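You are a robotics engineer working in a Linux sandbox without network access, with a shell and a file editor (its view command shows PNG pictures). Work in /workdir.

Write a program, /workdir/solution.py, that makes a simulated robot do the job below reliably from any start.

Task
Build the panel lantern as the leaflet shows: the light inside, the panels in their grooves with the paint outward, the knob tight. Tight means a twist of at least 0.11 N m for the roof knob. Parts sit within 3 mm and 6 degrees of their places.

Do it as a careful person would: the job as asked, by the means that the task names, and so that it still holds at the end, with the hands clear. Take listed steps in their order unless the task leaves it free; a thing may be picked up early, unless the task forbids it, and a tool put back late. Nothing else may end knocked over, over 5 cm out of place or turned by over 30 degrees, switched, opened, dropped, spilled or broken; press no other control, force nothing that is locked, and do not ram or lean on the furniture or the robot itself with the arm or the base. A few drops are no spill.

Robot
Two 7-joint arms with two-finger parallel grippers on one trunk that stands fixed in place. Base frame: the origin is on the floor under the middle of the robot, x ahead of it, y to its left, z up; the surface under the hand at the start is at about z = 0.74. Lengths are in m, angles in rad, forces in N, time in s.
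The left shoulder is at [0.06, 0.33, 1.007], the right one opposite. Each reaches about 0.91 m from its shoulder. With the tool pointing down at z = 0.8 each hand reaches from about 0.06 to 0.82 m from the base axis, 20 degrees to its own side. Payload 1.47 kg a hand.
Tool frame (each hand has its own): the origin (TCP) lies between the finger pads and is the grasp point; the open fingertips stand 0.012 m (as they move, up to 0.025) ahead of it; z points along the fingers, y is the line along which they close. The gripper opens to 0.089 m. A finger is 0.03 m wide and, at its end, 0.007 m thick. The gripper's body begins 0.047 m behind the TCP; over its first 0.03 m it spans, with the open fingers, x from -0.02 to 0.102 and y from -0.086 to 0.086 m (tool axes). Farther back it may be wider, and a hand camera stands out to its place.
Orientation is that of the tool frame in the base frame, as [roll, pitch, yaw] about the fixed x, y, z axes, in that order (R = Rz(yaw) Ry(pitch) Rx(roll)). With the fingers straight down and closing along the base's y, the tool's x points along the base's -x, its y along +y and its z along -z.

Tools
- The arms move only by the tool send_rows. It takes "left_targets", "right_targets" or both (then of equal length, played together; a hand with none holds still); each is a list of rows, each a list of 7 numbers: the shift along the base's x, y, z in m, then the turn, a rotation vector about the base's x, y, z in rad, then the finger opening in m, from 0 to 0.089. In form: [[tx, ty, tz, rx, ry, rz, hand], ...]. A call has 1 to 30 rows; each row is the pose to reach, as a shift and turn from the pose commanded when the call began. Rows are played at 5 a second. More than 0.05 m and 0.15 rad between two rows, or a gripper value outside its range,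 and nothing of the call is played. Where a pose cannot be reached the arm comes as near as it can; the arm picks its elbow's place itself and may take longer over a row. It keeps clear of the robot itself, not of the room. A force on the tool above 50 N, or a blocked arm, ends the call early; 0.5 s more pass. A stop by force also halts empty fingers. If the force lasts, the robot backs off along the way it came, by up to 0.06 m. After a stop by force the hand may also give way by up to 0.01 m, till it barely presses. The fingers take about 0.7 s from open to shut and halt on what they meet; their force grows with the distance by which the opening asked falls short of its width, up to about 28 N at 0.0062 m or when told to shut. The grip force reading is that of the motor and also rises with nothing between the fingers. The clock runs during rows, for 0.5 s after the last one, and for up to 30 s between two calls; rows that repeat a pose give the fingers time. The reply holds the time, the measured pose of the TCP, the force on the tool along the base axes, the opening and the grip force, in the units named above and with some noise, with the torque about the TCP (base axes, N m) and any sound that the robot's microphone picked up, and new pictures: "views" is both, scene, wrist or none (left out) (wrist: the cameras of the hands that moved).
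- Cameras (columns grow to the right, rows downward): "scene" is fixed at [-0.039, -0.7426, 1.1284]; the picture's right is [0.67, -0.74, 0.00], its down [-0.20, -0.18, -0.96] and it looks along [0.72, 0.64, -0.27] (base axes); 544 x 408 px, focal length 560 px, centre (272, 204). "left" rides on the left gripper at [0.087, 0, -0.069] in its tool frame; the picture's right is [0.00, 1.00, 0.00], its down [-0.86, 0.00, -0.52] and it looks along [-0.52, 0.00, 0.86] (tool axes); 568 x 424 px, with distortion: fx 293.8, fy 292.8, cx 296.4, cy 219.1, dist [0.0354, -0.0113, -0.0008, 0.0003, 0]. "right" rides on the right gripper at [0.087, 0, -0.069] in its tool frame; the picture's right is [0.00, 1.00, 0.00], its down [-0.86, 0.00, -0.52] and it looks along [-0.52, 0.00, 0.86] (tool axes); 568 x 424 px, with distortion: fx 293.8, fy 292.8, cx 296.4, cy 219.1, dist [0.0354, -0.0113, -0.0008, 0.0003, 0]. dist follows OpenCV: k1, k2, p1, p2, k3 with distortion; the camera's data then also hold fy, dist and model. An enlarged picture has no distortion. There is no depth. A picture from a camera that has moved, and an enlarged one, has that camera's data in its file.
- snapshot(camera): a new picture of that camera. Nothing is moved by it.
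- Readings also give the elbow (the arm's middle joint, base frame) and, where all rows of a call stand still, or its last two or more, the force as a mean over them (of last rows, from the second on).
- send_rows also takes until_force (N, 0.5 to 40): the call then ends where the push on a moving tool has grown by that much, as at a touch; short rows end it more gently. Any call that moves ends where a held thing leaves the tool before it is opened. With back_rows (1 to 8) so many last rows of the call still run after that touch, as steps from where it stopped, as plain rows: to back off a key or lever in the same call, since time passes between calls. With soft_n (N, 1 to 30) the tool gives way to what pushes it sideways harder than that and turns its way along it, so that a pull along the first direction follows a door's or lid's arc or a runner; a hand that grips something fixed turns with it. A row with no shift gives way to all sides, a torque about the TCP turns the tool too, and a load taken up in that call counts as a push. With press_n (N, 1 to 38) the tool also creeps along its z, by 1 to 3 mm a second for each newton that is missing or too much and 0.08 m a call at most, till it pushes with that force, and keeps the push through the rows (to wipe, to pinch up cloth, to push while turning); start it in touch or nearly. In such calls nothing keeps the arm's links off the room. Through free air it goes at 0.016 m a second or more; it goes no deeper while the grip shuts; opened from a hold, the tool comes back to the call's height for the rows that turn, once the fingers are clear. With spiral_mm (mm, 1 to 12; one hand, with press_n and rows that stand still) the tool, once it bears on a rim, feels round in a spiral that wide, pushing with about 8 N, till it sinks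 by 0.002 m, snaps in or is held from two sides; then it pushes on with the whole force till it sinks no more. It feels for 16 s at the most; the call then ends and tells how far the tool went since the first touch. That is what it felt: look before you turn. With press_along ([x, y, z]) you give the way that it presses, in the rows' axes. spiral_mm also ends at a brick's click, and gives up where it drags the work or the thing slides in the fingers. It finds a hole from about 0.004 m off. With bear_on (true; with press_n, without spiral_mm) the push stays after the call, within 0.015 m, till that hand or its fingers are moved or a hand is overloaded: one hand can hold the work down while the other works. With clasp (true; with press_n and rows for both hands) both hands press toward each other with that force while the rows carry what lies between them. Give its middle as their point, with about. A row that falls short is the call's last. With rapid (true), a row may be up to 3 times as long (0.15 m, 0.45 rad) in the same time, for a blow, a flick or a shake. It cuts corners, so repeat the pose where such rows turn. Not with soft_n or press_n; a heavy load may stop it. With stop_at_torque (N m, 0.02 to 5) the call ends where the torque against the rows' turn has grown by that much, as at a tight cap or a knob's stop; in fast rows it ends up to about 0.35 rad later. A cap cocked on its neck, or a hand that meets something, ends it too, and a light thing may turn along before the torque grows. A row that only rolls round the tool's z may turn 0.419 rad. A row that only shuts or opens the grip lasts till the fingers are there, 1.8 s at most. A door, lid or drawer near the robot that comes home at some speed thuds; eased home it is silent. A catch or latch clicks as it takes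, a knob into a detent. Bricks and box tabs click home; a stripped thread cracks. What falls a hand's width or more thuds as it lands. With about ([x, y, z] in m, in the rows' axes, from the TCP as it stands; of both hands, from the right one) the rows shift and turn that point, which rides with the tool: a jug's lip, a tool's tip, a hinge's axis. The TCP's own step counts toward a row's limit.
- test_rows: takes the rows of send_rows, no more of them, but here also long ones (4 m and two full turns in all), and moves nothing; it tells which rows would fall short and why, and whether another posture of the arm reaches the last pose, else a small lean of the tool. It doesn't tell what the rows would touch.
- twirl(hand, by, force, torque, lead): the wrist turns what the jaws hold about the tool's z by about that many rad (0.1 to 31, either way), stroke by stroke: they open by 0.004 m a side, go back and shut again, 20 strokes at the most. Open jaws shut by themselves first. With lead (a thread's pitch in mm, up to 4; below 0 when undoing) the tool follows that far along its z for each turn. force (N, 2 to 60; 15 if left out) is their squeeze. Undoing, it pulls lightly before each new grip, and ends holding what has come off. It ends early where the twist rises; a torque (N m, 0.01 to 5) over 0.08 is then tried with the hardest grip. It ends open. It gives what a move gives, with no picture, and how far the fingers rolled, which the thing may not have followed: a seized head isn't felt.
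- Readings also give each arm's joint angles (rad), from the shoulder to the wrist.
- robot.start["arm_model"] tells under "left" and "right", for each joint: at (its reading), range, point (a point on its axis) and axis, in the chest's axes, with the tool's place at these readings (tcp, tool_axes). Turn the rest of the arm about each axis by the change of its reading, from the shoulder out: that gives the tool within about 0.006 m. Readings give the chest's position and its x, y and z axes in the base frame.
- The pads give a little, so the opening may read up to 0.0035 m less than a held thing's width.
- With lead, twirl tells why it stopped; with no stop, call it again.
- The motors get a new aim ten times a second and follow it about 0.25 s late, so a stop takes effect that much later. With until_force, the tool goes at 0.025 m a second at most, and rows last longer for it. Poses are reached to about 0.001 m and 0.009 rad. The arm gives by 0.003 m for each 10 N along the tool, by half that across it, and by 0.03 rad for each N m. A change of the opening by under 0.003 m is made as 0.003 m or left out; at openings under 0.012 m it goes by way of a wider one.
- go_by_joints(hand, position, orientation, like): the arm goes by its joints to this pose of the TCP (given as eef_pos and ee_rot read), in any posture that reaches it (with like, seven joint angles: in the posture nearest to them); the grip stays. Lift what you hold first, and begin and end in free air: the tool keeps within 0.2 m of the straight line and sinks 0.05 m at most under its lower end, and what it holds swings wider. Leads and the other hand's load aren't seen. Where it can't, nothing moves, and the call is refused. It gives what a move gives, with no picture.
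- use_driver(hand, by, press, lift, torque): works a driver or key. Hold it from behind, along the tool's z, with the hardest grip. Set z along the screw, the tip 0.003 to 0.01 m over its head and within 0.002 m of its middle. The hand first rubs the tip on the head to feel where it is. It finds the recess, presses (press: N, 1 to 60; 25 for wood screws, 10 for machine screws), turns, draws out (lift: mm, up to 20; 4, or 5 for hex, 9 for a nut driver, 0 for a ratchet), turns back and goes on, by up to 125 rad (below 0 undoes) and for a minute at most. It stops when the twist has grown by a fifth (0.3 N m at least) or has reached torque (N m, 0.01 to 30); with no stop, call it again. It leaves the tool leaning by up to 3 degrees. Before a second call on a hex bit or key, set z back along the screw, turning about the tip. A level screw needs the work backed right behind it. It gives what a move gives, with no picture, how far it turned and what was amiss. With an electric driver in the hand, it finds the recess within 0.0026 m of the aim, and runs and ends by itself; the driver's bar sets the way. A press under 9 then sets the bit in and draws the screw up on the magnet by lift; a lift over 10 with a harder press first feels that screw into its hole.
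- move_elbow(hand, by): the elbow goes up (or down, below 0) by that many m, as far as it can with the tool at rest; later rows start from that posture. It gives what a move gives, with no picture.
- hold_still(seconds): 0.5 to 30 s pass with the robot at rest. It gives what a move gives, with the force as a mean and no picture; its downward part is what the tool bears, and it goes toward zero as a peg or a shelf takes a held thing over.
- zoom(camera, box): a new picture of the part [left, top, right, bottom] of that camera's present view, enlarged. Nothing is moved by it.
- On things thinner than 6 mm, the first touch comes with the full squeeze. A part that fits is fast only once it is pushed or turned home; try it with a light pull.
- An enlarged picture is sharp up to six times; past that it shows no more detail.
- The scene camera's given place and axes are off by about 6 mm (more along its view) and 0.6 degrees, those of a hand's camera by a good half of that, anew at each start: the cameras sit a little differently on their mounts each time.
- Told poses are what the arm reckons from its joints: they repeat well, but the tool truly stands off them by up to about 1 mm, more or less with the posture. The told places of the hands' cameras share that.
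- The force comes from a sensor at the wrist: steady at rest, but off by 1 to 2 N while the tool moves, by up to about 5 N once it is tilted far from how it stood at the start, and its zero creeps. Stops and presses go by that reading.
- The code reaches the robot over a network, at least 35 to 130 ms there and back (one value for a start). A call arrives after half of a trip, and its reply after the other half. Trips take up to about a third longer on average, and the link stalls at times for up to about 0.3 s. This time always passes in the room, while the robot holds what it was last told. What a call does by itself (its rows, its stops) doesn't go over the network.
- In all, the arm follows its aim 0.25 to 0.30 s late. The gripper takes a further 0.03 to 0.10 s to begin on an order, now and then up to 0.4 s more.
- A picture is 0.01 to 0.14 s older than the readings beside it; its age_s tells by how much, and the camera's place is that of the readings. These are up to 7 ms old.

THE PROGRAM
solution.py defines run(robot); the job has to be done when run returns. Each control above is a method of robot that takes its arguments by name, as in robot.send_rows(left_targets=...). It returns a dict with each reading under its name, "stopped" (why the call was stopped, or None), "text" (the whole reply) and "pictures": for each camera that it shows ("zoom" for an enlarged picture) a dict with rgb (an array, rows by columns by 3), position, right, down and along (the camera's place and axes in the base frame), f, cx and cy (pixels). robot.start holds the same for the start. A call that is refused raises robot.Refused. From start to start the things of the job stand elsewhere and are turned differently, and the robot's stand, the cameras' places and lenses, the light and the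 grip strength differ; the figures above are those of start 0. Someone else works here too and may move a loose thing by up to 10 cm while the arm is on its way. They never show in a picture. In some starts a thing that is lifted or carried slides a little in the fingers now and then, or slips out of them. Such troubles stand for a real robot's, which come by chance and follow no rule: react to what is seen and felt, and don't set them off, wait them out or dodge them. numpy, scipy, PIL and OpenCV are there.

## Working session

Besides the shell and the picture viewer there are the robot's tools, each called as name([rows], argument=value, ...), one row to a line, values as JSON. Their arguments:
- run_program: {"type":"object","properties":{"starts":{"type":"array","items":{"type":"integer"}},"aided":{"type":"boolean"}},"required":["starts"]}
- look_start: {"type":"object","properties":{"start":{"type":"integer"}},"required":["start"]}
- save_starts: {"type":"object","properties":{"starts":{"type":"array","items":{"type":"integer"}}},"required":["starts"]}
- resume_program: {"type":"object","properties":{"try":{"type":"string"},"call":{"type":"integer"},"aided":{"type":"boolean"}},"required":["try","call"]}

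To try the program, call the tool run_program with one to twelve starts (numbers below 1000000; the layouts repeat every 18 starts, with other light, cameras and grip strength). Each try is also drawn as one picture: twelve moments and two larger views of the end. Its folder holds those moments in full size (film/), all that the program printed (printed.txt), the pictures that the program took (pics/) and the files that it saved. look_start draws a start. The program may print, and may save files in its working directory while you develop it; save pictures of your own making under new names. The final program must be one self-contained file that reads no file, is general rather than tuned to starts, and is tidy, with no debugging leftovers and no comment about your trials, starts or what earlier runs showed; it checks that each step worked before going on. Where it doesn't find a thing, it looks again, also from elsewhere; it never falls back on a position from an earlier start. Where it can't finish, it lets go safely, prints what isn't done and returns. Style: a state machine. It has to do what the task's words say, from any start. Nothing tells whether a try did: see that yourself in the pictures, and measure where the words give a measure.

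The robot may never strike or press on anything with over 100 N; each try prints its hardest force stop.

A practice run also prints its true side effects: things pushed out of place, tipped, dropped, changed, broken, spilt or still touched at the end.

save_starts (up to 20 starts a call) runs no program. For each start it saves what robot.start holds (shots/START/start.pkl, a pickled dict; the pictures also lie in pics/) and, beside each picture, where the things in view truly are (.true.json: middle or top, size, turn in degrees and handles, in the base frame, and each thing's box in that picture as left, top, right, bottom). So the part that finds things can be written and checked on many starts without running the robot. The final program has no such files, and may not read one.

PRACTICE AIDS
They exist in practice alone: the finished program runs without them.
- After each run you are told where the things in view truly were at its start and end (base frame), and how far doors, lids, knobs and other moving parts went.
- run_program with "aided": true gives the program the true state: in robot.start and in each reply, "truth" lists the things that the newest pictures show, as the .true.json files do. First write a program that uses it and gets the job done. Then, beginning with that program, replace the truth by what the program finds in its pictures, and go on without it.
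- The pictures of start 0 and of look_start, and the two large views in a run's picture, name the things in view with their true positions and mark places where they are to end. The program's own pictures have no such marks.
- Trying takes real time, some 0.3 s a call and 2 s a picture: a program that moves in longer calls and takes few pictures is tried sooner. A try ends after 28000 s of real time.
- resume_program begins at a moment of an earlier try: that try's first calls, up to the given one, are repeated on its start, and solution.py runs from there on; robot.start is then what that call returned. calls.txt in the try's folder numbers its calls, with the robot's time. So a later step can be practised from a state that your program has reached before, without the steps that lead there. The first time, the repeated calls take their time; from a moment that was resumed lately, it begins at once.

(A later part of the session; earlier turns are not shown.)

```bash
cd /workdir; cat src/70_job.py
```

```text
# ---------------------------------------------------------------- the job

State = enum.Enum('State', 'SURVEY HUNT ARRANGE DRAG CHOOSE NUDGE PULL PICK HAND_OVER ALIGN INSERT GAUGE SCREW '
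                           'RELEASE CHECK RECOVER FINISH END')


class Step(collections.namedtuple('Step', 'name parts host seat')):
    def is_done(self):
        return any(t.seat is not None and length((t.seat - self.seat)[:3, 3]) < MM for t in self.parts)


OVERVIEWS = [(0, 0), (0.07, 0.06), (-0.05, 0.14)]      # ahead, aside
STATIONS = [(0, 30), (70, -5), (-70, -5)]           # turn and tilt of the hand, in degrees, for a fallen part
TWIST = 0.15                                        # N m, for the knob
STANDING = freedom(1.5, 1.5, 0.5, 1, 1, 3)          # a part in a block or in the lantern
TOLERANCE = {LIGHT: 0.35 * MM, POST: 0.25 * MM, PANEL: 0.25 * MM, ROOF: 1 * MM, KNOB: 0.4 * MM}
HOME = {LIGHT: 2.4 * MM, POST: 5 * MM, PANEL: 8 * MM, ROOF: 4 * MM, KNOB: 9.5 * MM}      # a touch lower down means "in"
SEARCH = [(0, 0), (0, 0), (1.8, 0), (-1.8, 0), (0, 1.8), (0, -1.8), (3.2, 1), (-3.2, -1), (2, -2), (-2, 2), (4.5, 0), (-4.5, 0)]


class Job:
    MOST_TROUBLES = 30
    MOST_RETRIES = 10
    MOST_DETOURS = 12

    def __init__(self, robot):
        self.link = Link(robot)
        self.arms = [Arm(self.link, 'left'), Arm(self.link, 'right')]
        self.bench = bench = Bench()
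        self.planner = Planner(bench, self.arms)
        self.steps = ([Step('the light', [bench.light], bench.base, LIGHT_SEAT)]
                      + [Step(f'post {k + 1}', bench.posts, bench.base, m) for k, m in enumerate(POST_SEATS)]
                      + [Step(f'panel {k + 1}', bench.panels, bench.base, m) for k, m in enumerate(PANEL_SEATS)]
                      + [Step('the roof', [bench.roof], bench.base, ROOF_SEAT),
                         Step('the knob', [bench.knob], bench.roof, KNOB_SEAT)])
        self.state = State.SURVEY
        self.move = None
        self.remedy = None          # a Slide or a Pull, for a part that can't be taken where it lies
        self.troubles = 0
        self.retries = 0            # troubles since the last part went in
        self.detours = 0            # parts set down elsewhere or pushed since then
        self.missing = set()        # parts hunted in vain since then
        self.surveys = 0            # in a row

    def open_steps(self):
        return [step for step in self.steps if not step.is_done()]

    def run(self):
        while self.state is not State.END:
            try:
                self.state = getattr(self, self.state.name.lower())()
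            except Trouble as trouble:
                print(f'{self.state.name}: {trouble}')
                self.troubles += 1
                self.retries += 1
                self.state = State.RECOVER if self.troubles <= self.MOST_TROUBLES else State.FINISH

    # ------------------------------------------------------------ getting about

    def body(self, arm):
        """Points of the hand and of what it holds, in the tool frame."""
        held = [carry(t.local, t.shape.skin) for t in self.bench.all if t.carrier is arm]
        return np.concatenate([hand_skin(arm.opening)] + held)

    def cross_over(self, arm, goal):
        """Goes above all things till it is over the goal; returns the rest of the way."""
        across, down = self.planner.route(arm, goal, self.body(arm))
        arm.parked = False
        arm.move(*across, within=0.015)
        return down

    def travel(self, arm, goal):
        down = self.cross_over(arm, goal)
        if down and arm.feel(*down, force=6):
            raise Trouble(f'the {arm.side} hand met something on its way down')

    def unwind(self, arm):
        """Lifts the hand well above all things, and sets the arm's joints there."""
        arm.parked = False
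        arm.play(arm.path(self.planner.way_up(arm, arm.aim, self.body(arm)), 0.035))
        heading = arm.bearing(arm.aim[:3, 3])
        high = tool_pose(arm.shoulder + (0.36 * np.cos(heading), 0.36 * np.sin(heading), 0.08), heading, 10 * DEG)
        arm.play(arm.path([shifted(arm.aim, (high - arm.aim)[:3, 3])], 0.035))
        arm.unwind(high)
        arm.move(high)

    def park(self, arm):
        if not arm.parked:
            if arm.wound_up:
                self.unwind(arm)
            self.travel(arm, tool_pose((0.38, arm.sign * 0.42, 1.08), 0, 30 * DEG))
            arm.parked = True

    def take_turn(self, arm):
        """Gets the other arm out of the way, and this one into shape."""
        self.park(self.arms[arm is self.arms[0]])
        if arm.fell_short or arm.wound_up and not any(t.carrier is arm for t in self.bench.all):
            self.unwind(arm)
        return arm

    def nearest_arm(self, place):
        return self.take_turn(min(self.arms, key=lambda arm: length(place - arm.shoulder)))

    # ------------------------------------------------------------ looking

    def overview(self, ahead=0.0, aside=0.0):
        """One picture from each hand, high above the table."""
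        shots = []
        for arm in sorted(self.arms, key=lambda arm: arm.parked):
            view = arm.drawn_in(tool_pose((0.51 + ahead, arm.sign * (0.19 + aside) - 0.06, 1.11), 0, 30 * DEG))
            if arm.table_colour is None:
                arm.unwind(view)
            self.travel(arm, view)
            shots.append(arm.snapshot())
            if arm.table_colour is None:
                arm.table_colour = shots[-1].table_colour()
        return shots

    def calibrate(self, arm):
        """Finds how the camera sits on the hand, from several views of the base."""
        bench, base, shots = self.bench, self.bench.base, []
        self.take_turn(arm)
        for turn, tilt, distance in ((0, 30, 0.24), (50, 35, 0.22), (90, 5, 0.24), (-45, 30, 0.32), (-90, 10, 0.24)):
            self.travel(arm, self.planner.vantage(arm, base.place, turn * DEG, tilt * DEG, distance))
            shots.append(arm.zoom(base.points, 20))
            result = fit(shots, BASE, upright(*base.place[:2], TABLE_Z, yaw_of(base.pose)), freedom(10, 10, 0, 0, 0, 10),
                         bench.things([base]), 8 * MM, mount_slack=freedom(3, 3, 4, 0.6, 0.6, 0.6))
            if result.share < 0.65:
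                arm.mount = np.eye(4)
                raise Trouble(f'the {arm.side} camera does not show the base where it should be')
            base.pose = result.pose
        arm.calibrated = True

    def survey(self):
        """Sees that each loose thing is where it was, and looks for those that are not."""
        bench = self.bench
        shots = self.overview(*OVERVIEWS[self.surveys % len(OVERVIEWS)])
        self.surveys += 1
        for arm in self.arms[::-1]:
            if not arm.calibrated:
                if not any(bench.find([shot], bench.base) for shot in sorted(shots, key=lambda shot: shot.arm is not arm)):
                    raise Trouble('the base is not seen')
                self.calibrate(arm)
        if bench.table is None:
            bench.outline_table(shots)
        loose = [t for t in bench.all if t.carrier is None and t.shape not in (POST, PANEL) and t not in bench.fallen]
        for thing in loose:
            if thing not in bench.lost and thing.stands and thing is not bench.leaflet:
                fits = [result for result in (bench.fit([shot], thing) for shot in shots) if result.count >= 20]
                if fits and max(result.share for result in fits) < 0.6:
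                    bench.lost.add(thing)
        for thing in loose:
            if thing in bench.lost:
                bench.find(shots, thing)
        if not any(post.carrier is bench.post_block for post in bench.posts):
            bench.lost.discard(bench.post_block)
        if bench.lost - bench.fallen and self.surveys % len(OVERVIEWS):
            return State.SURVEY
        if bench.lost - set(bench.parts):
            raise Trouble('not found: ' + ', '.join(t.shape.name for t in bench.lost))
        self.surveys = 0
        return State.HUNT

    def stereo_views(self, arm, spot, turn, tilt):
        """Five pictures of all round a spot: from one place, and from four sides of there."""
        arm.opening = arm.OPEN
        middle = arm.drawn_in(shifted(self.planner.vantage(arm, spot, turn, tilt, 0.24), 0.03 * UP), 0.04)
        right, down = (middle @ arm.camera)[:3, :2].T
        around, shots = spot + skin(boxes((-100, 100, -100, 100, 0, 0), (0, 0, 0, 0, 0, 100)), 0.1), []
        for by in (0 * UP, down, -down, right, -right):
            self.travel(arm, self.planner.roomy(arm, shifted(middle, 0.04 * by), hand_skin(arm.OPEN)))
            shots.append(arm.zoom(around, 0))
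        return shots

    def look_round(self, part, spot, hunches):
        """The pose of a lost part near a spot, from up to three sides, or None."""
        bench, arm = self.bench, self.nearest_arm(spot)
        shots, cloud, best = [], np.zeros((0, 2, 3)), None
        for station, (turn, tilt) in enumerate(STATIONS):
            try:
                views = self.stereo_views(self.take_turn(arm), spot, turn * DEG, tilt * DEG)
            except Trouble as trouble:
                print(f'HUNT: {trouble}')
                continue
            for thing in bench.things() if not station else ():
                if thing.carrier is not bench.base and views[0].sees(thing.points, ()).mean() > 0.5:
                    bench.refit(views[:3], thing, *((ON_TABLE, 5 * MM) if thing.stands else (STANDING, 2 * MM)))
            shots += views[1:]
            cloud = bench.unexplained(np.concatenate([cloud, point_cloud(views)]))
            merit, best = bench.locate(part, shots, cloud, hunches + [best] * (best is not None))
            if merit > (1, 0.7, 0.45)[station]:
                return best
            if merit > 0.4:
                spot = np.array([*carry(best, part.shape.middle)[:2], spot[2]])
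            elif not hunches and not any(len(clump) > 25 and np.ptp(clump[:, 0], axis=0).max() < 0.2 for clump in clumps(cloud)):
                break
        return None

    def hunt(self):
        """Looks for a lost part where it was last, and then all over the table."""
        bench = self.bench
        part = next((t for t in bench.parts if t in bench.lost - self.missing), None)
        if part is None:
            return State.ARRANGE
        step = self.open_steps()[0]
        seat = step.host.pose @ step.seat
        spots = sorted(grid((0.54, 0.7), np.arange(-0.5, 0.25, 0.18), TABLE_Z + 0.02).reshape(-1, 3),
                       key=lambda spot: length(spot - part.middle))
        places = [(spot, []) for spot in spots]
        if part in bench.fallen:
            places.insert(0, (np.array([*part.middle[:2], TABLE_Z + 0.02]), [seat]))
        if part in bench.fallen and part.origin is not None:
            places[0][1].append(part.origin)
            places.insert(1, (np.array([*part.origin[:2, 3], TABLE_Z + 0.02]), [part.origin]))
        for spot, hunches in places:
            m = self.look_round(part, spot, hunches)
            if m is not None:
                bench.lost.discard(part)
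                bench.fallen.discard(part)
                part.pose = m
                if part in step.parts and part is not bench.knob and alike(part.shape, m, seat, 2.5 * MM):
                    part.build_in(step.host, step.seat)
                return State.HUNT
        print(f'A {part.shape.name} is not found.')
        self.missing.add(part)
        return State.HUNT

    def miss(self, part):
        """A part is not where it was: a survey finds it if it has only been slid along, else a hunt."""
        if self.retries or not part.stands or part.shape is POST:
            self.bench.lose(part)
        raise Trouble(f'the {part.shape.name} is not where it was')

    def study(self, part):
        """Looks at a part from near by: where it is, and how its grooves or its paint face."""
        bench, arm = self.bench, self.nearest_arm(part.place)
        middle = carry(part.pose, (0, 0, 0.6 * part.shape.height))
        if part.shape is PANEL:
            middle += 0.1 * part.pose[:3, 1] * np.sign(part.pose[:3, 1] @ (arm.inward(part.pose) + 3 * UP))
        self.travel(arm, self.planner.vantage(arm, middle, (0, 25, -25)[self.retries % 3] * DEG))
        if part.carrier and not bench.refit([arm.zoom(part.carrier.points, 20)], part.carrier, ON_TABLE, 5 * MM):
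            raise Trouble(f'the {part.carrier.shape.name} is not where it was')
        shot = arm.zoom(part.points, 15)
        if not bench.refit([shot], part, *((ON_TABLE, 5 * MM) if part.stands else (STANDING, 2.5 * MM))):
            self.miss(part)
        if part.shape is POST:
            part.pose = grooves_ahead(shot, part.pose)
        if part.shape is PANEL:
            part.pose = paint_ahead(shot, part.pose, bench.things([part]))

    def look_at_held(self, shot):
        """Measures how the part sits in the fingers; it may have slid or swung."""
        move = self.move
        part, pads = move.part, move.grasp.pads
        slack, sag = move.grasp.slack, move.grasp.overlap
        if move.gauged:
            slack, sag = np.array([2 * MM, *slack[1:] * (1, 0, 1, 0.25, 1)]), 3 * MM
        others = self.bench.things([part, move.host])
        shape = PANEL_END_ON if part.shape is PANEL and move.grasp.width < 0.01 else part.shape
        slides = [(aside, 0, 0) for aside in (0, 2, -2)] + [(0, down, 0) for down in np.arange(2, sag / MM, 2)]
        if shape is not PANEL_END_ON:
            slides += [(0, 0, swing) for swing in (4, -4, 8, -8, 14, -14, 22, -22)]
        guesses = (shifted(part.pose @ pads @ pose((0, aside * MM, 0), (0, swing * DEG, 0)) @ inverse(pads), -down * MM * UP)
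                   for aside, down, swing in slides)
        result = best_fit([shot], shape, guesses, slack, others, (2 if part.shape is PANEL else 3.5) * MM, pads)
        if result.share >= 0.5:
            move.gauged &= length(result.pose[:3, 3] - part.place) < 2 * MM
            part.pose = result.pose
        elif move.host or move.is_empty:
            raise Trouble(f'the {part.shape.name} is not seen in the fingers')

    def look_at_seat(self, shot):
        """Measures where the part has to go."""
        move, bench = self.move, self.bench
        if move.host is None:
            return move.seat
        in_view = len(visible_edges(shot, move.host.shape, move.host.pose, [move.part])[0]) >= 20
        if in_view and not bench.refit([shot], move.host, freedom(3, 3, 0.7, 0, 0, 2), 5 * MM) and move.is_first:
            raise Trouble(f'the {move.host.shape.name} is not where it was')
        target = move.target
        if move.part.shape is PANEL and move.host is bench.base:
            grooves = []
            for side in (-1, 1):
                post = min(bench.posts, key=lambda t: length(t.place - carry(target, (side * 43 * MM, 0, 0))))
                top = carry(post.pose, np.array([(*corner, 104) for corner in GROOVED]) * MM)
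                if shot.sees(top, bench.things([post])).mean() > 0.25:
< truncated lines 288-352 >
...ench.lost - self.missing else State.FINISH
        parts.sort(key=lambda t: (t.carrier is not None, min(length(t.place - arm.shoulder) for arm in self.arms)))
        for part in np.roll(parts, -(self.detours // 3)):
            is_upright = lean_of(part.pose) < 10 * DEG
            if is_upright or part.shape is PANEL:
                self.study(part)
            self.move = ((is_upright or part.shape is not POST) and planner.move_in(part, step.host, step.seat)
                         or part.shape is PANEL and planner.move_by_both(part, step.host, step.seat)
                         or planner.move_aside(part))
            if self.move:
                self.detours += (self.move.then or self.move).host is not step.host
                return State.PICK
            for plan, state in np.roll([(planner.slide, State.NUDGE), (planner.pull, State.PULL)], self.detours, axis=0):
                self.remedy = not part.carrier and plan(part)
                if self.remedy:
                    self.detours += 1
                    return state
        for part in parts:
            self.bench.lose(part)
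        raise Trouble(f'there is no way to take a part for {step.name}')

    def nudge(self):
        """Slides a part that can't be taken where it lies into the open."""
        part, arm, start, way, is_hooked = self.remedy
        self.take_turn(arm).opening = 0.0
        self.travel(arm, shifted(start, 0.016 * UP))
        self.bench.lose(part)
        if arm.feel(shifted(start, -4 * MM * UP), force=3, step=MM):
            arm.move(shifted(arm.aim, 0.8 * MM * UP))
        for _ in range(3):
            if arm.wipe(way / 3, force=8) if is_hooked else arm.feel(shifted(arm.aim, way / 3), force=4):
                break
        arm.move(shifted(arm.aim, -5 * MM * way / length(way) + 2 * MM * UP))
        part.pose = shifted(part.pose, (arm.aim - start)[:3, 3] * (1, 1, 0))
        return State.SURVEY

    def pull(self):
        """Draws the lantern away from a part that can't be taken beside it."""
        part, arm, start, way, opening = self.remedy
        self.take_turn(arm).opening = opening
        self.travel(arm, start)
        self.bench.lose(part)
        arm.set_fingers(0)
        with contextlib.suppress(Trouble):              # the fingers have to open in any case
            arm.feel(shifted(arm.aim, way), force=10)
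        self.bench.base.pose = shifted(self.bench.base.pose, (arm.aim - start)[:3, 3] * (1, 1, 0))
        arm.set_fingers(opening)
        arm.move(shifted(arm.aim, 0.03 * way_back(start)), step=0.012)
        return State.SURVEY

    def pick(self):
        move, bench = self.move, self.bench
        part, grasp, arm = move.part, move.grasp, self.take_turn(move.arm)
        back = way_back(part.pose @ grasp.tool)
        arm.opening = grasp.opening
        above = arm.drawn_in(shifted(part.pose @ grasp.tool, 0.04 * back), 0.003)
        self.cross_over(arm, above)
        self.travel(self.take_turn(arm), above)         # the arm may have wound itself up on the way
        shot = arm.zoom(part.points, 40 if part.carrier else 10)
        if part.carrier:
            bench.refit([shot], part.carrier, freedom(3, 3, 0, 0, 0, 1), 4 * MM)
        if not bench.refit([shot], part, *((ON_TABLE, 4 * MM) if part.stands else (STANDING, 2.5 * MM))):
            self.miss(part)
        goal = part.pose @ grasp.tool
        if arm.feel(shifted(goal, 0.03 * back), goal, force=6) and length((arm.pose - goal)[:3, 3]) > 2.5 * MM:
            arm.move(shifted(arm.aim, 0.025 * back))
            self.miss(part)
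        by_edges = part.shape is PANEL and grasp.width > 0.07       # they are reached by feeling for what it lies on
        if by_edges:
            reach_out = (tip_ahead(grasp.width) - tip_ahead(grasp.opening)) * -goal[2, 2]
            arm.feel(shifted(goal, -(reach_out + 5 * MM) * back), force=3, step=MM)
            arm.move(shifted(arm.aim, (reach_out + 0.4 * MM) * back))
        arm.set_fingers(grasp.width - 8 * MM if by_edges else 0)
        if move.is_empty or arm.gap > grasp.width + 2 * MM:
            arm.set_fingers(grasp.opening)
            arm.move(shifted(arm.aim, 0.025 * back))
            self.miss(part)
        if part is bench.knob and length(part.place - carry(bench.roof.pose, KNOB_SEAT[:3, 3])) < 8 * MM:
            self.unscrew()
        part.origin = part.pose
        move.take_hold()
        arm.move(shifted(arm.aim, 0.022 * back), step=8 * MM)
        return State.ALIGN

    def hand_over(self):
        """Holds the part out for the other hand, and lets go once that has it."""
        move, then = self.move, self.move.then
        part, giver, taker = move.part, move.arm, then.arm

        def before_grip(distance):
            return part.pose @ then.grasp.tool @ pose((0, 0, -distance))

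        self.travel(giver, move.seat @ inverse(part.local))
        self.look_at_held(giver.zoom(part.points))
        taker.opening = then.grasp.opening
        self.travel(taker, before_grip(0.1))
        taker.move(before_grip(0.04), step=0.02)
        self.bench.refit([taker.zoom(part.points)], part, freedom(1, 1, 1, 1, 1, 1), 2.5 * MM)
        if not taker.feel(before_grip(0.03), before_grip(0), force=4):
            taker.set_fingers(0)
        if then.is_empty or taker.gap > then.grasp.width + 2 * MM:
            taker.set_fingers(then.grasp.opening)
            taker.move(taker.aim @ pose((0, 0, -0.1)), step=0.02)
            raise Trouble(f'the {taker.side} hand did not get the {part.shape.name}')
        then.take_hold()
        self.move = then
        giver.set_fingers(move.grasp.opening)
        giver.move(giver.aim @ pose((0, 0, -0.08)), step=0.02)
        return State.ALIGN

    def unscrew(self):
        arm = self.move.arm
        for _ in range(5):
            arm.twirl(-31, 0.3)
            if arm.gap < self.move.grasp.width + 2 * MM:
                arm.opening = 0.0
                return
        raise Trouble('the knob does not come off')

    def align(self):
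        """Brings the part just above its seat, by pictures that show both."""
        move = self.move
        part, arm = move.part, self.take_turn(move.arm)
        if move.then:
            return State.HAND_OVER
        foot = part.shape.skin[part.shape.skin[:, 2] == 0]
        tolerance = TOLERANCE[part.shape] if move.host else 2 * MM
        hover = shifted(move.target @ inverse(part.local), (move.entry + 4 * MM) * UP)
        way = (hover - arm.aim)[:3, 3]
        if length(way[:2]) > 0.015 or way[2] < -0.04 or length(turn_between(arm.aim, hover)) > 10 * DEG:
            self.cross_over(arm, hover)
        unloaded = arm.reading('contact_force')[2]
        for _ in range(5):
            around = carry(move.target, skin(boxes((-54, 54, -40, 40, 0, 0))) + move.entry * UP)
            shot = arm.zoom(np.concatenate([part.points, around]))
            self.look_at_held(shot)
            move.goal = self.look_at_seat(shot) @ inverse(part.local)
            search = tolerance * np.array([*SEARCH[move.tries], 0]) @ upright(0, 0, 0, tool_angles(move.goal)[0])[:3, :3].T
            hover = shifted(move.goal, (move.entry + 3 * MM) * UP + search)
            off = carry(hover @ part.local, foot) - carry(part.pose, foot)
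            inside = off[:, 2].min() > 6 * MM and np.abs(off[:, :2]).max() < 2 * MM
            if inside or np.abs(off[:, :2]).max() < 1.4 * tolerance and np.abs(off[:, 2]).max() < 2 * MM:
                break
            if off[:, 2].min() < -8 * MM:
                down = [m for m in self.planner.way_up(arm, hover, self.body(arm))[::-1] if m[2, 3] < arm.aim[2, 3]]
                touched = arm.feel(*down, shifted(hover, 2 * MM * UP), force=4)
            else:
                touched = arm.home_in(hover, carry(part.local, foot), tolerance, unloaded)
            if touched:
                self.count_try()
                return State.GAUGE if move.host else State.INSERT
        return State.INSERT

    def height_left(self):
        return self.move.arm.pose[2, 3] - self.move.goal[2, 3]

    def at_height(self, height):
        """The pose straight above or below the present one that leaves the part so high over its seat."""
        return shifted(self.move.arm.aim, (height - self.height_left()) * UP)

    def insert(self):
        """Lowers the part till it touches, and tells by the height whether it is in."""
        move, arm = self.move, self.move.arm
        if move.host is None:
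            arm.feel(self.at_height(-0.015), force=3, step=2 * MM)
            return State.RELEASE
        home = HOME[move.part.shape]
        touched = self.height_left() > move.entry and arm.feel(self.at_height(move.entry - 4 * MM), force=3, step=MM)
        for force in (4, 8, 12):
            if not touched or home <= self.height_left() < move.entry - 3 * MM:
                touched = arm.feel(self.at_height(-0.012), force=force, step=3 * MM)
        if touched and self.height_left() < home:
            return State.SCREW if move.host is self.bench.roof else State.RELEASE
        self.count_try()
        if not move.gauged or abs(self.height_left() - move.entry) > 1.5 * MM:
            return State.GAUGE
        arm.move(self.at_height(move.entry + 0.028), step=0.015)
        return State.ALIGN

    def count_try(self):
        self.move.tries += 1
        if self.move.tries == len(SEARCH):
            raise Trouble(f'the {self.move.part.shape.name} does not go in')

    def gauge(self):
        """Touches down beside the seat, which tells how far the part hangs down."""
        move, arm, part = self.move, self.move.arm, self.move.part
        above = self.at_height(max(self.height_left(), move.entry) + 8 * MM)
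        beside = shifted(above, 7.5 * MM * above[:3, 1])
        arm.move(above, beside, step=0.015)
        if not arm.feel(self.at_height(move.entry - 12 * MM), force=3, step=2 * MM):
            raise Trouble(f'the {part.shape.name} does not touch down where it should')
        part.pose = shifted(part.pose, (move.entry - self.height_left()) * UP)
        move.gauged = True
        arm.move(beside, shifted(above, 0.02 * UP), step=0.015)
        return State.ALIGN

    def screw(self):
        """Runs the knob down lightly, so that the lantern does not turn along, and then draws it tight."""
        move, bench, arm = self.move, self.bench, self.move.arm
        tight = False
        for _ in range(7):
            tight = arm.twirl(31, 0.07) and arm.twirl(1, TWIST)
            if tight:
                break
        move.part.build_in(bench.roof, KNOB_SEAT)
        self.move = None
        shot = arm.zoom(bench.roof.points)
        turned = [bench.roof.pose @ upright(0, 0, 0, turn * DEG) for turn in (-5, 0, -10, -15, -20)]    # it gives a little
        roof = best_fit([shot], ROOF, turned, ON_TABLE, [bench.knob])
        if roof.share > 0.6:
            bench.base.pose = roof.pose @ inverse(bench.roof.local)
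        seen = roof.share > 0.6 and bench.refit([shot], bench.knob, freedom(0.3, 0.3, 4, 0.1, 0.1, 0), 5 * MM)
        if not (tight and seen and length((bench.knob.local - KNOB_SEAT)[:3, 3]) < 2.5 * MM):
            bench.lose(bench.knob)
            raise Trouble('the knob is not tight in its place')
        return State.CHOOSE

    def release(self):
        move = self.move
        part, arm = move.part, move.arm
        if part.shape is POST and move.host is self.bench.base:
            outward = move.target[:3, :3] @ (-1, -1, 0)
            arm.move(shifted(arm.aim, 0.8 * MM * outward + 0.5 * MM * UP))
        part.ride_with(move.host)
        arm.set_fingers(move.grasp.width + 0.014)
        arm.move(shifted(arm.aim, 0.025 * way_back(arm.aim)), step=0.012)
        part.local = move.seat
        if move.host is self.bench.base:
            part.build_in(move.host, move.seat)
            return State.CHECK
        self.move = None
        if move.host is None and not part.stands:
            self.bench.lose(part)
        return State.HUNT

    def check(self):
        """Sees that the new part sits in its seat."""
        bench, part, arm = self.bench, self.move.part, self.move.arm
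        self.move = None
        for turn, tilt in ((0, 30), (50, 15), (-50, 15)):
            self.travel(arm, self.planner.vantage(arm, bench.base.place + 0.1 * UP, turn * DEG, tilt * DEG, 0.18))
            shot = arm.zoom(np.concatenate([part.points, bench.base.points]))
            if bench.refit([shot], bench.base) and bench.refit([shot], part, STANDING, 2 * MM):
                self.retries, self.detours, self.missing = 0, 0, set()
                return State.CHOOSE
        bench.lose(part)
        raise Trouble(f'the {part.shape.name} is not seen in its place')

    def recover(self):
        """Looks round anew; a part that is still in the hand gets a second try, and is then set down first."""
        move, self.move = self.move, None
        if move and move.part.carrier is move.arm and not move.is_empty:
            self.move = self.move_on(move)
        if not self.move:
            self.let_go()
        return State.FINISH if self.retries >= self.MOST_RETRIES else State.ALIGN if self.move else State.SURVEY

    def move_on(self, move):
        arm, part = move.arm, move.part
        arm.play(arm.path(self.planner.way_up(arm, arm.aim, self.body(arm)) or [arm.aim], 0.02))
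        if move.is_first:
            move.tries, move.gauged, move.is_first = 0, False, False
            return move
        grasp = move.grasp._replace(tool=inverse(part.local))
        return self.planner.move_aside(part, grasp, slots=move.host is self.bench.base)

    def let_go(self):
        """Sets down on the table whatever a hand still holds, if only by its flame, peg or stud."""
        for part in [t for t in self.bench.parts if t.carrier in self.arms]:
            for _ in range(3):
                with contextlib.suppress(Trouble):
                    self.set_down(part.carrier, part)
                    break
            self.bench.lose(part)

    def set_down(self, arm, part):
        arm.set_fingers(0)
        if arm.gap > 2 * MM:
            if arm.fell_short:
                self.unwind(arm)
            part.pose = shifted(part.pose, -0.02 * UP)
            for _, spot in self.planner.free_spots(part, arm, np.zeros((0, 3)))[:1]:
                self.cross_over(arm, shifted(arm.aim, (spot - part.middle) * (1, 1, 0)))
            arm.feel(shifted(arm.aim, (TABLE_Z - 0.03 - part.points[:, 2].min()) * UP), force=3)
            arm.set_fingers(arm.gap + 0.014)

    def finish(self):
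        self.let_go()
        for arm in self.arms:
            try:
                self.park(arm)
            except Trouble as trouble:
                print(f'FINISH: {trouble}')
        left = ', '.join(step.name for step in self.open_steps())
        print(f'Not done: {left}.' if left else 'The lantern is built.')
        return State.END


def run(robot):
    Job(robot).run()
```

```bash
cd /workdir; sed -n 286,354p src/70_job.py
```

```text
                top = carry(post.pose, np.array([(*corner, 104) for corner in GROOVED]) * MM)
                if shot.sees(top, bench.things([post])).mean() > 0.25:
                    bench.refit([shot], post, freedom(0.5, 0.5, 0.2, 0.4, 0.4, 1.5), 1.2 * MM)
                grooves.append(min(carry(post.pose, np.array([(6, 0, 104), (0, 6, 104)]) * MM),
                                   key=lambda p: length((p - target[:3, 3])[:2])))
            (x, y, _), (dx, dy, _) = np.mean(grooves, axis=0), grooves[1] - grooves[0]
            target = upright(x, y, target[2, 3], np.arctan2(dy, dx))
        return target

    # ------------------------------------------------------------ bringing the base within reach

    def arrange(self):
        bench, planner = self.bench, self.planner
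        built = [t for t in bench.parts if t.seat is not None]
        if planner.base_spare(bench.base.pose) > (-0.004 if built else 0.006) or len(built) > 1:
            return State.CHOOSE
        if bench.light in built:
            bench.light.ride_with(None)
        swept = np.concatenate([bench.base.points[::7] + place - bench.base.place for place in planner.base_path()])
        for thing in (bench.light, bench.knob):
            if thing.carrier is None and thing not in bench.lost and distance_to(swept, thing.pose, thing.shape.solids).min() < 0.015:
                self.study(thing)
                self.move = planner.move_aside(thing, keep_off=swept)
                if self.move is None:
                    raise Trouble(f'the {thing.shape.name} is in the way of the base')
                return State.PICK
        return State.DRAG

    def drag(self):
        """Slides the base by shut fingers in its recess."""
        bench, base, arm = self.bench, self.bench.base, self.nearest_arm(self.bench.base.place)
        path = self.planner.base_path()

        def in_recess(place, tilt):
            m = tool_pose(place + UP * (16 * MM + 9 * MM * np.sin(tilt)), arm.bearing(base.place), tilt)
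            return shifted(m, -tip_ahead(0) * m[:3, 2])

        tilt = next((t for t in (0, 10 * DEG, 20 * DEG) if arm.reaches(shifted(in_recess(base.place, t), 0.04 * UP), 0.004)),
                    30 * DEG)
        arm.opening = 0.0
        self.travel(arm, shifted(in_recess(base.place, tilt), 0.04 * UP))
        if not bench.refit([arm.zoom(base.points, 20)], base):
            raise Trouble('the base is not where it was')
        floor = in_recess(base.place, tilt)
        if not arm.feel(shifted(floor, -9 * MM * UP), force=4, step=2 * MM) or arm.pose[2, 3] > floor[2, 3] + 3 * MM:
            raise Trouble('the fingers did not find the recess')
        start, way = shifted(arm.aim, 2 * MM * UP), path[-1] - path[0]
        places = path + [path[-1] + 7 * MM * way / length(way)]
        if arm.play([shifted(start, place - path[0]) for place in places], until_force=10):
            raise Trouble('the base does not slide')
        arm.move(shifted(arm.aim, 0.04 * UP - 4 * MM * way / length(way)))
        base.pose = shifted(base.pose, way)
        self.travel(arm, self.planner.vantage(arm, base.place))
        if not bench.find([arm.snapshot()], base, base.place[:2] - 0.03, base.place[:2] + 0.03):
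            raise Trouble('the base is not seen after sliding it')
        return State.ARRANGE

    # ------------------------------------------------------------ one part after the other

    def choose(self):
        """Takes the next step's nearest part, a stray one first; it is stood up first if it can't go in as it lies."""
        if not self.open_steps() or self.detours > self.MOST_DETOURS:
            return State.FINISH
        step, planner = self.open_steps()[0], self.planner
        parts = [t for t in step.parts if t.seat is None and t not in self.bench.lost]
        if not parts:
            return State.HUNT if self.bench.lost - self.missing else State.FINISH
        parts.sort(key=lambda t: (t.carrier is not None, min(length(t.place - arm.shoulder) for arm in self.arms)))
        for part in np.roll(parts, -(self.detours // 3)):
```

```bash
cd /workdir; cat src/60_plan.py
```

```text
# ---------------------------------------------------------------- planning

MEETING_PLACE = (0.45, 0, 1.03)
BASE_OUTLINE = skin(boxes((-64, 64, -64, 64, 10, 10)), 10 * MM)
BASE_CORNERS = np.array([(*corner, 0) for corner in rectangle(64, 64)]) * MM
Slide = collections.namedtuple('Slide', 'part arm start way is_hooked')
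Pull = collections.namedtuple('Pull', 'part arm start way opening')


def level_shifts(*lengths):
    return [(far * np.array([np.cos(angle), np.sin(angle), 0]), far) for angle in np.arange(16) * 22.5 * DEG for far in lengths]


class Move:
    """A part on its way to a seat: a pose in the frame of `host`, or in the base frame if that is None."""

    def __init__(self, part, arm, grasp, host, seat, entry, then=None):
        self.part, self.arm, self.grasp, self.host, self.seat, self.entry = part, arm, grasp, host, seat, entry
        self.then = then                    # the move of the other hand, if that takes the part over at the seat
        self.tries = 0                      # at the seat
        self.is_first = True                # no trouble has come up yet
        self.gauged = False                 # whether a touch has told how far the part hangs down
        self.goal = None                    # the tool's pose once the part is seated

    @property
    def is_empty(self):
        return self.arm.gap < self.grasp.width - 3.6 * MM

    @property
    def target(self):
        return self.host.pose @ self.seat if self.host else self.seat

    def take_hold(self):
        """Notes where the part is in the hand: the pads have centred it, but not drawn it along."""
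        off = carry(inverse(self.arm.pose) @ self.part.pose, self.grasp.tool[:3, 3])
        self.part.carrier, self.part.local = self.arm, pose(off * (1, 0, 1)) @ inverse(self.grasp.tool)


class Planner:
    def __init__(self, bench, arms):
        self.bench, self.arms = bench, arms

    def roomy(self, arm, m, body):
        """The pose, drawn toward the shoulder until it is in reach and the body is clear of the leaflet."""
        m, leaflet = arm.drawn_in(m), self.bench.leaflet
        while leaflet not in self.bench.lost and distance_to(
                carry(m, body[::3]), leaflet.pose, leaflet.shape.solids).min() < 0.012:
            m = shifted(m, 0.006 * arm.inward(m))
        return m

    def way_up(self, arm, m, body):
        """Poses that lead from m up until the body (points in the tool frame) is above all things."""
        rise = self.bench.free_height() - carry(m, body)[:, 2].min()
        if rise <= 0:
            return []
        return [arm.drawn_in(shifted(m, UP * h), 0.003) for h in np.linspace(0, rise, int(rise / 0.03) + 2)[1:]]

    def route(self, arm, goal, body):
        """Two lists of poses from where the hand is to the goal: up and across above all things, then down."""
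        up, down = self.way_up(arm, arm.aim, body), self.way_up(arm, goal, body)[::-1] + [goal]
        across = arm.line(([arm.aim] + up)[-1], down[0], 0.035)
        return up + [self.roomy(arm, m, body) for m in across[:-1]] + down[:1], down[1:]

    def vantage(self, arm, point, turn=0.0, tilt=30 * DEG, distance=0.22):
        """A pose above all things from which the camera sees the point."""
        m, body = arm.looking_at(point, arm.bearing(point) + turn, tilt, distance), hand_skin(arm.opening)
        return self.roomy(arm, shifted(m, UP * max(0, self.bench.free_height() - carry(m, body)[:, 2].min())), body)

    @staticmethod
    def strain(arm, m, rise):
        """How awkward it is for the arm to work between a pose and `rise` above it."""
        low, high = arm.posture(m), arm.posture(shifted(m, UP * rise))
        spare = min(low.spare, high.spare)
        if spare < 0.004 or abs(low.twist) > arm.MOST_TWIST or low.bend < 0.05 or m[2, 2] > -0.45:
            return np.inf
        failures = sum(length((m - other)[:2, 3]) < 0.04 and length(turn_between(m, other)) < 0.3 for other in arm.shortfalls)
        return 0.06 * low.twist ** 2 + 15 * max(0, 0.03 - spare) + 3 * max(0, 0.3 - low.bend) + 3 * failures

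    def is_clear(self, arm, part, grasp, m, entry, margin):
        """Whether there is room at a tool pose and up from it: for the hand, and beyond `entry` for the part."""
        hand = np.concatenate([hand_skin(grasp.opening), skin(finger_boxes(grasp.width))])
        load = carry(inverse(grasp.tool), part.shape.skin)
        near = [shifted(m, step * way_back(m)) for step in (0, 0.015, 0.03)]
        return all(self.bench.is_free(carry(tool, hand), part).all()
                   and (tool[2, 3] - m[2, 3] < entry + 0.014 or self.bench.room(carry(tool, load), [part]) > margin)
                   for tool in near + self.way_up(arm, near[-1], np.concatenate([hand, load])))

    def can_pick(self, arm, part, grasp):
        """Whether there is room to take the part and to lift it, out of a slot or groove too."""
        margin = min(-1.8 * MM, self.bench.room(part.points[part.points[:, 2] > TABLE_Z + 0.035], [part]) - MM)
        return self.is_clear(arm, part, grasp, part.pose @ grasp.tool, 0.016, margin)

    def best_move(self, part, choices, host, seats, entry, holder=None):
        """The easiest way to take the part to a seat, or None; seats(arm, grasp) lists costs and seats."""
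        options = []
        for arm, (index, grasp) in itertools.product([holder] if holder else self.arms, enumerate(choices)):
            pick = 0 if holder else self.strain(arm, part.pose @ grasp.tool, 0.025) + grasp.cost
            for cost, seat in seats(arm, grasp) if pick < np.inf else ():
                move = Move(part, arm, grasp, host, seat, entry)
                cost += pick + self.strain(arm, move.target @ grasp.tool, entry + 0.012)
                if cost < np.inf:
                    options.append((cost, index, move))
        can_pick = functools.cache(lambda arm, k: holder or self.can_pick(arm, part, choices[k]))
        fits_in = (move for _, index, move in sorted(options, key=lambda option: option[0]) if can_pick(move.arm, index))
        return next((move for move in itertools.islice(fits_in, 300) if self.is_clear(
            move.arm, part, move.grasp, move.target @ move.grasp.tool, entry, 2 * MM)), None)

    def move_in(self, part, host, seat, choices=None, holder=None):
        """A move that builds the part in."""
        turns = np.arange(0, 2 * np.pi - 0.01, part.shape.period or 30 * DEG)
        seats = [(0, seat @ upright(0, 0, 0, turn)) for turn in turns]
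        return self.best_move(part, choices or FOR_BUILDING[part.shape], host, lambda *_: seats, ENTRY[part.shape], holder)

    def move_to_slot(self, part, choices, holder=None):
        """A move that stands a panel, held by its faces, in its block."""
        def slots(arm, grasp):
            places = [(self.bench.panel_block.pose @ m)[:3, 3] for m in PANEL_SLOTS if grasp.width < 0.01]
            return [(4 * length(place - arm.shoulder), m @ upright(0, 0, 0, turn))
                    for m, place in zip(PANEL_SLOTS, places) for turn in (0, np.pi) if length(place - part.place) > 0.02]

        return self.best_move(part, choices, self.bench.panel_block, slots, 14 * MM, holder)

    def meeting(self, giver, grasp, then):
        """The cost and the move that bring a part to where in the air it passes most easily from hand to hand."""
        leans, options = np.arange(-45, 46, 15) * DEG, []
        for heading, tilt, roll in itertools.product(np.arange(24) * 15 * DEG, leans, leans):
            taking = tool_pose(MEETING_PLACE, heading, tilt, roll)
            giving = taking @ inverse(then.grasp.tool) @ grasp.tool
            apart = giver.sign * (taking - giving)[1, 2]        # each hand comes from its own side
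            if apart > 0.8:
                cost = self.strain(giver, giving, 0) + self.strain(then.arm, taking, 0) + max(giving[2, 2], taking[2, 2])
                options.append((3 * cost - apart, giving @ inverse(grasp.tool)))
        cost, m = min(options, key=lambda option: option[0], default=(np.inf, None))
        return cost, Move(then.part, giver, grasp, None, m, 0, then)

    def move_by_both(self, part, host, seat):
        """A move in which one hand takes a panel as it lies, and the other takes it over as building needs."""
        options, choices = [], self.grasps_anyhow(part)
        for (giver, taker), hold in itertools.product(itertools.permutations(self.arms), FOR_BUILDING[PANEL]):
            then = self.move_in(part, host, seat, [hold], taker) or self.move_to_slot(part, [hold], taker)
            for grasp in choices if then else ():
                room = distance_to(carry(hold.tool, hand_skin(hold.opening)), grasp.tool, hand_boxes(grasp.opening)).min()
                cost = self.strain(giver, part.pose @ grasp.tool, 0.025) + grasp.cost + 0.5 * (then.host is not host)
                if room > 8 * MM and cost < np.inf:
                    options.append((cost + 4 * abs(grasp.pads[2, 3] - PANEL.middle[2]), giver, grasp, then))
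        best, least = None, np.inf
        fits = (option for option in sorted(options, key=lambda option: option[0]) if self.can_pick(option[1], part, option[2]))
        for cost, giver, grasp, then in itertools.islice(fits, 16):
            more, move = self.meeting(giver, grasp, then)
            if cost + more < least:
                best, least = move, cost + more
        return best

    def grasps_anyhow(self, part):
        """Ways to take a part as it lies, each with as much of it between the pads as there is room for."""
        m, shape, out = part.pose, part.shape, []
        level = upright(0, 0, 0, 0 if shape.period else np.arctan2(m[2, 1], m[2, 0]))
        shifts = np.array([(aside, 0, depth) for depth in range(-12, 15) for aside in (0, 5, -5, 10, -10)]) * MM
        for family, (places, *sizes) in enumerate(FOR_MOVING[shape]):
            width, opening, half = np.array(sizes) * MM
            tips = np.array([(x * MM, side * (gap / 2 + out), tip_ahead(gap)) for out in (7 * MM, 0)
                             for gap in (width, opening) for x in (-15, 0, 15) for side in (1, -1)]) + shifts[:, None]
            for pads, tilt in itertools.product(level @ places, np.arange(-180, 180, 10) * DEG):
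                tool = tool_at(pads, width, tilt, 0)
                if (m @ tool)[2, 2] > -0.55:
                    continue
                free = self.bench.is_free(carry(m @ tool, tips.reshape(-1, 3)), part).reshape(len(shifts), -1).all(1)
                free &= distance_to(tips[:, :12].reshape(-1, 3), inverse(tool), shape.solids).reshape(-1, 12).min(1) > MM
                axis = carry(inverse(tool) @ pads, np.linspace(-half, half, 25)[:, None] * UP) - shifts[:, None]
                behind_tips = tip_ahead(width) - axis[..., 2]
                held = ((np.abs(axis[..., 0]) < 14 * MM) & (behind_tips > 0) & (behind_tips < 0.03)).mean(1)
                merit = free * held * (1 + 30 * np.minimum(shifts[:, 2], half / 2) - 10 * np.abs(shifts[:, 0]))
                best = merit.argmax()
                tool = tool @ pose(shifts[best])
                if merit[best] > 0.15 and distance_to(shape.skin, tool, hand_boxes(opening)).min() > 0.5 * MM:
                    cost = 0.2 * family + 2 * (1 + (m @ tool)[2, 2]) + (m @ tool)[2, 1] ** 2 + 1.2 * (1.3 - merit[best])
                    out.append(Grasp(tool, pads, width, opening, 2 * half * held[best], freedom(2, 1.5, 2, 1, 3, 1), cost))
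        return out

    def free_spots(self, part, arm, keep_off):
        """Costs and places of a few spots on the table, near the part and with room round them."""
        bench, radius = self.bench, max(part.shape.radius, part.shape.height / 2)
        places = grid(np.arange(0.42, 0.72, 0.02), np.arange(-0.56, 0.34, 0.02), TABLE_Z).reshape(-1, 3)
        rooms = np.minimum(bench.gaps(places + 0.01 * UP, [part], 0.2),
                           np.linalg.norm((places[:, None] - keep_off)[..., :2], axis=2).min(1, initial=1)) - radius
        spots = []
        for place, room in zip(places, rooms):
            edge = bench.inside_table(place[None]) - radius
            if room + radius - part.shape.radius > 0.01 and edge > 0.005 and length((place - arm.shoulder)[:2]) < 0.63:
                cramped = max(0, 0.06 - room) + max(0, 0.04 - edge)
                if part.shape is PANEL:     # either hand may have to take it from there
                    cramped += max(0, max(length((place - other.shoulder)[:2]) for other in self.arms) - 0.63)
                spots.append((2 * length((place - part.middle)[:2]) + 10 * cramped, place))
        chosen = []
        for cost, place in sorted(spots, key=lambda spot: spot[0]):
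            if len(chosen) < 3 and all(length(place - other) > 0.05 for _, other in chosen):
                chosen.append((cost, place))
        return chosen

    def move_aside(self, part, grasp=None, keep_off=np.zeros((0, 3)), slots=True):
        """A move that leaves the part upright where it is easy to take, or else lying so that it can be stood up."""
        shape, choices = part.shape, [grasp] if grasp else self.grasps_anyhow(part)
        holder = part.carrier if grasp else None
        spots = {arm: self.free_spots(part, arm, keep_off) for arm in self.arms}

        def standing(arm, _):
            return [(cost, upright(*place, yaw)) for cost, place in spots[arm] for yaw in np.arange(12) * 30 * DEG]

        def leaning(arm, grasp):
            rolls = (35, -35) if grasp.width < 0.01 else [0]
            for tilt, roll in itertools.product((0, 25, -25, 55, -55), rolls):
                m = tool_pose((0, 0, 0), 0, tilt * DEG, roll * DEG) @ inverse(grasp.tool)
                lowest = min(carry(m, shape.skin)[:, 2].min(),
                             carry(m @ grasp.tool, hand_skin(grasp.width))[:, 2].min() - 0.5 * MM)
                m = shifted(m, carry(m, shape.middle) * (-1, -1, 0) - lowest * UP)
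                for (cost, place), turn in itertools.product(spots[arm], np.arange(-120, 121, 40) * DEG):
                    if lean_of(m) < RIGHTS_ITSELF[shape]:
                        cost += 2 * lean_of(m)
                    else:
                        across = abs(wrap(np.arctan2(m[1, 2], m[0, 2]) + turn))
                        cost += 4 + 3 * abs(lean_of(m) - QUARTER) + abs(across - 100 * DEG * (shape is not PANEL))
                    yield cost, upright(*place, arm.bearing(place) + turn) @ m

        if shape is PANEL:
            move = slots and self.move_to_slot(part, choices, holder)
        else:
            move = self.best_move(part, choices, None, standing, 4 * MM, holder)
        return move or self.best_move(part, choices, None, leaning, 4 * MM, holder)

    def ways_out(self, part):
        """Level shifts that would bring a part into the open, the best first."""
        bench, points, options = self.bench, part.points[::2] + 3 * MM * UP, []
        before, low = np.minimum(bench.gaps(points, [part]), 2 * MM), part.points[:, 2].min()
        for way, far in level_shifts(0.03, 0.06, 0.09, 0.13):
            spot = (part.middle + way) * (1, 1, 0)
            floor = low if bench.room([spot + (low - 6 * MM) * UP], [part]) < -3 * MM else TABLE_Z
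            outline = (points + way) * (1, 1, 0) + (floor + 0.02) * UP
            rub = max((before - bench.gaps(points + share * way, [part])).max() for share in np.arange(0.01, far + MM, 0.01) / far)
            if bench.inside_table(outline[::5]) > 0.005 and rub < 4 * MM:
                room = 8 * bench.room(outline, [part], 0.02) + 5 * bench.room([spot + (floor + 0.09) * UP], [part], 0.1)
                remote = max(0, min(length((spot - arm.shoulder)[:2]) for arm in self.arms) - 0.62)
                options.append((far - room + 50 * rub + 3 * remote, way))
        return [way for _, way in sorted(options, key=lambda option: option[0])]

    def hooks(self, part, heading):
        """Poses of the shut fingers with one corner in a panel's heart, leaning so as to draw it toward the heading."""
        heart = carry(part.pose, (0, 0, 47 * MM))
        floor = TABLE_Z + 22 * MM * (self.bench.room([heart - 8 * MM * UP], [part]) < -2 * MM)
        normal = part.pose[:3, 1] * np.sign(part.pose[2, 1])
        for turn, lean, side in itertools.product((0, 40, -40, 80, -80), (25, 40, 10), (-1, 1)):
            m = tool_pose((0, 0, 0), heading + (turn + 90 * (side + 1)) * DEG, side * lean * DEG)
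            corner = carry(m, (-15 * MM * side, 0, tip_ahead(0))) + 5 * MM * m[:3, 2] * (1, 1, 0)
            if part.shape is PANEL and normal[2] > 0.7 and side * normal @ m[:3, 0] > 0.3:
                yield shifted(m, (*heart[:2], max(floor + MM, heart[2] - 0.01)) - corner)

    def pushes(self, part, heading):
        """Poses of the shut fingers just behind a part that is to go toward the heading."""
        ahead, fingers = np.array([np.cos(heading), np.sin(heading), 0]), finger_boxes(0.0)
        leans = ((0, 0), (25, 0), (-25, 0), (0, 20), (0, -20))
        for floor, (tilt, roll), turn in itertools.product(TABLE_Z + np.array([1, 9, 23, 25]) * MM, leans, range(4)):
            m = tool_pose((0, 0, 0), heading + turn * QUARTER, tilt * DEG, roll * DEG)
            m = shifted(m, (part.middle - tip_ahead(0) * m[:3, 2]) * (1, 1, 0) + (floor - carry(m, hand_skin(0.0))[:, 2].min()) * UP)
            if distance_to(part.points, m, fingers).min() < 4 * MM:
                while min(distance_to(part.points, shifted(m, up * UP), fingers).min() for up in (0, 0.02, 0.05, 0.08)) < 4 * MM:
                    m = shifted(m, -2 * MM * ahead)
                for aside in (0, 0.012, -0.012)[:1 + turn % 2 * 2]:
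                    if distance_to(part.points, shifted(m, 0.012 * ahead + aside * np.cross(UP, ahead)), fingers).min() < -2 * MM:
                        yield shifted(m, aside * np.cross(UP, ahead))

    def slide(self, part):
        """A way to slide a part into the open with the shut fingers, or None."""
        hand, arms = hand_skin(0.0), sorted(self.arms, key=lambda arm: length(part.middle - arm.shoulder))
        for way in self.ways_out(part)[:24]:
            heading, way = np.arctan2(way[1], way[0]), way * (1 + 6 * MM / length(way))
            for m, arm, is_hooked in ((m, arm, poses == self.hooks) for poses in (self.hooks, self.pushes)
                                      for m in poses(part, heading) for arm in arms):
                tools = [shifted(m, share * way) for share in np.linspace(0, 1, 8)]
                if (all(self.strain(arm, tool, 0.02) < np.inf for tool in tools[::7])
                        and all(self.bench.is_free(carry(tool, hand), part).all() for tool in tools + self.way_up(arm, m, hand))):
                    return Slide(part, arm, m, way, is_hooked)
        return None

    def pull(self, part):
        """A way to draw the lantern away from a part beside it, by something that is built in; or None."""
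        bench, base, ways = self.bench, self.bench.base, []
        built = [t for t in bench.parts[::-1] if t.seat is not None]
        away = (base.place - part.middle) * (1, 1, 0)
        for way, far in level_shifts(0.03, 0.05, 0.07) if 0.06 < length(away) < 0.16 else ():
            gain, stops = length(away + way) - length(away), [shifted(base.pose, share * way) for share in np.linspace(0.3, 1, 6)]
            if (gain > 0.02 and self.base_spare(stops[-1]) > -0.004 and bench.inside_table(carry(stops[-1], BASE_CORNERS)) > 0.003
                    and all(bench.room(carry(m, BASE_OUTLINE), built + [base]) > 2 * MM for m in stops)):
                ways.append((0.5 * far - gain, way))
        for _, way in sorted(ways, key=lambda option: option[0])[:1]:
            holds = []
            for handle, arm in itertools.product((t for t in built if t.shape is not PANEL), self.arms):
                for grasp in FOR_BUILDING[handle.shape]:
                    m = handle.pose @ grasp.tool
                    askew = 1 - abs(m[:3, 1] @ way) / length(way)       # it tips less if a pad's face draws it
                    strain = self.strain(arm, m, 0.03) + self.strain(arm, shifted(m, way), 0.03)
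                    holds.append((strain + grasp.cost + 2 * askew, handle, arm, grasp))
            for cost, handle, arm, grasp in sorted(holds, key=lambda hold: hold[0]):
                if cost < np.inf and self.can_pick(arm, handle, grasp):
                    return Pull(part, arm, handle.pose @ grasp.tool, way, grasp.opening)
        return None

    def base_spare(self, m):
        """The reach left over for building on a base at this pose."""
        panel_arm = min(self.arms, key=lambda arm: length(self.bench.panel_block.place - arm.shoulder))
        top = m[2, 3] + 0.215
        spares = [arm.posture(tool_pose((*m[:2, 3], top - 0.02), 0)).spare for arm in self.arms]
        return min(spares + [panel_arm.posture(tool_pose((*(m @ seat)[:2, 3], top), 0)).spare for seat in PANEL_SEATS])

    def base_path(self):
        """The shortest way to slide the base to where both arms can build on it, as places 1 cm apart."""
        bench, step = self.bench, 0.005
        base, small = bench.base, [bench.light, bench.knob]
        movable = [t for t in bench.all if t is base or t.carrier is base or t in small]
        outline, corners = carry(base.pose, BASE_OUTLINE), carry(base.pose, BASE_CORNERS)
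        queue, done = [(0.0, [(0, 0)])], set()
        while queue:
            cost, path = heapq.heappop(queue)
            if path[-1] in done or cost > 0.4:
                continue
            done.add(path[-1])
            by = np.array([*path[-1], 0]) * step
            room = bench.room(outline + by, movable)
            if len(path) > 1 and (room < 0.002 or bench.inside_table(corners + by) < 0.003):
                continue
            if room > 0.012 and self.base_spare(shifted(base.pose, by)) > 0.016:
                return [base.place + np.array([*cell, 0]) * step for cell in path]
            for i, j in itertools.product((-1, 0, 1), repeat=2):
                further = step * np.hypot(i, j) * (1 + 150 * max(0, 0.014 - room))
                heapq.heappush(queue, (cost + further, path + [(path[-1][0] + i, path[-1][1] + j)]))
        raise Trouble('there is no room to bring the base within reach')
```

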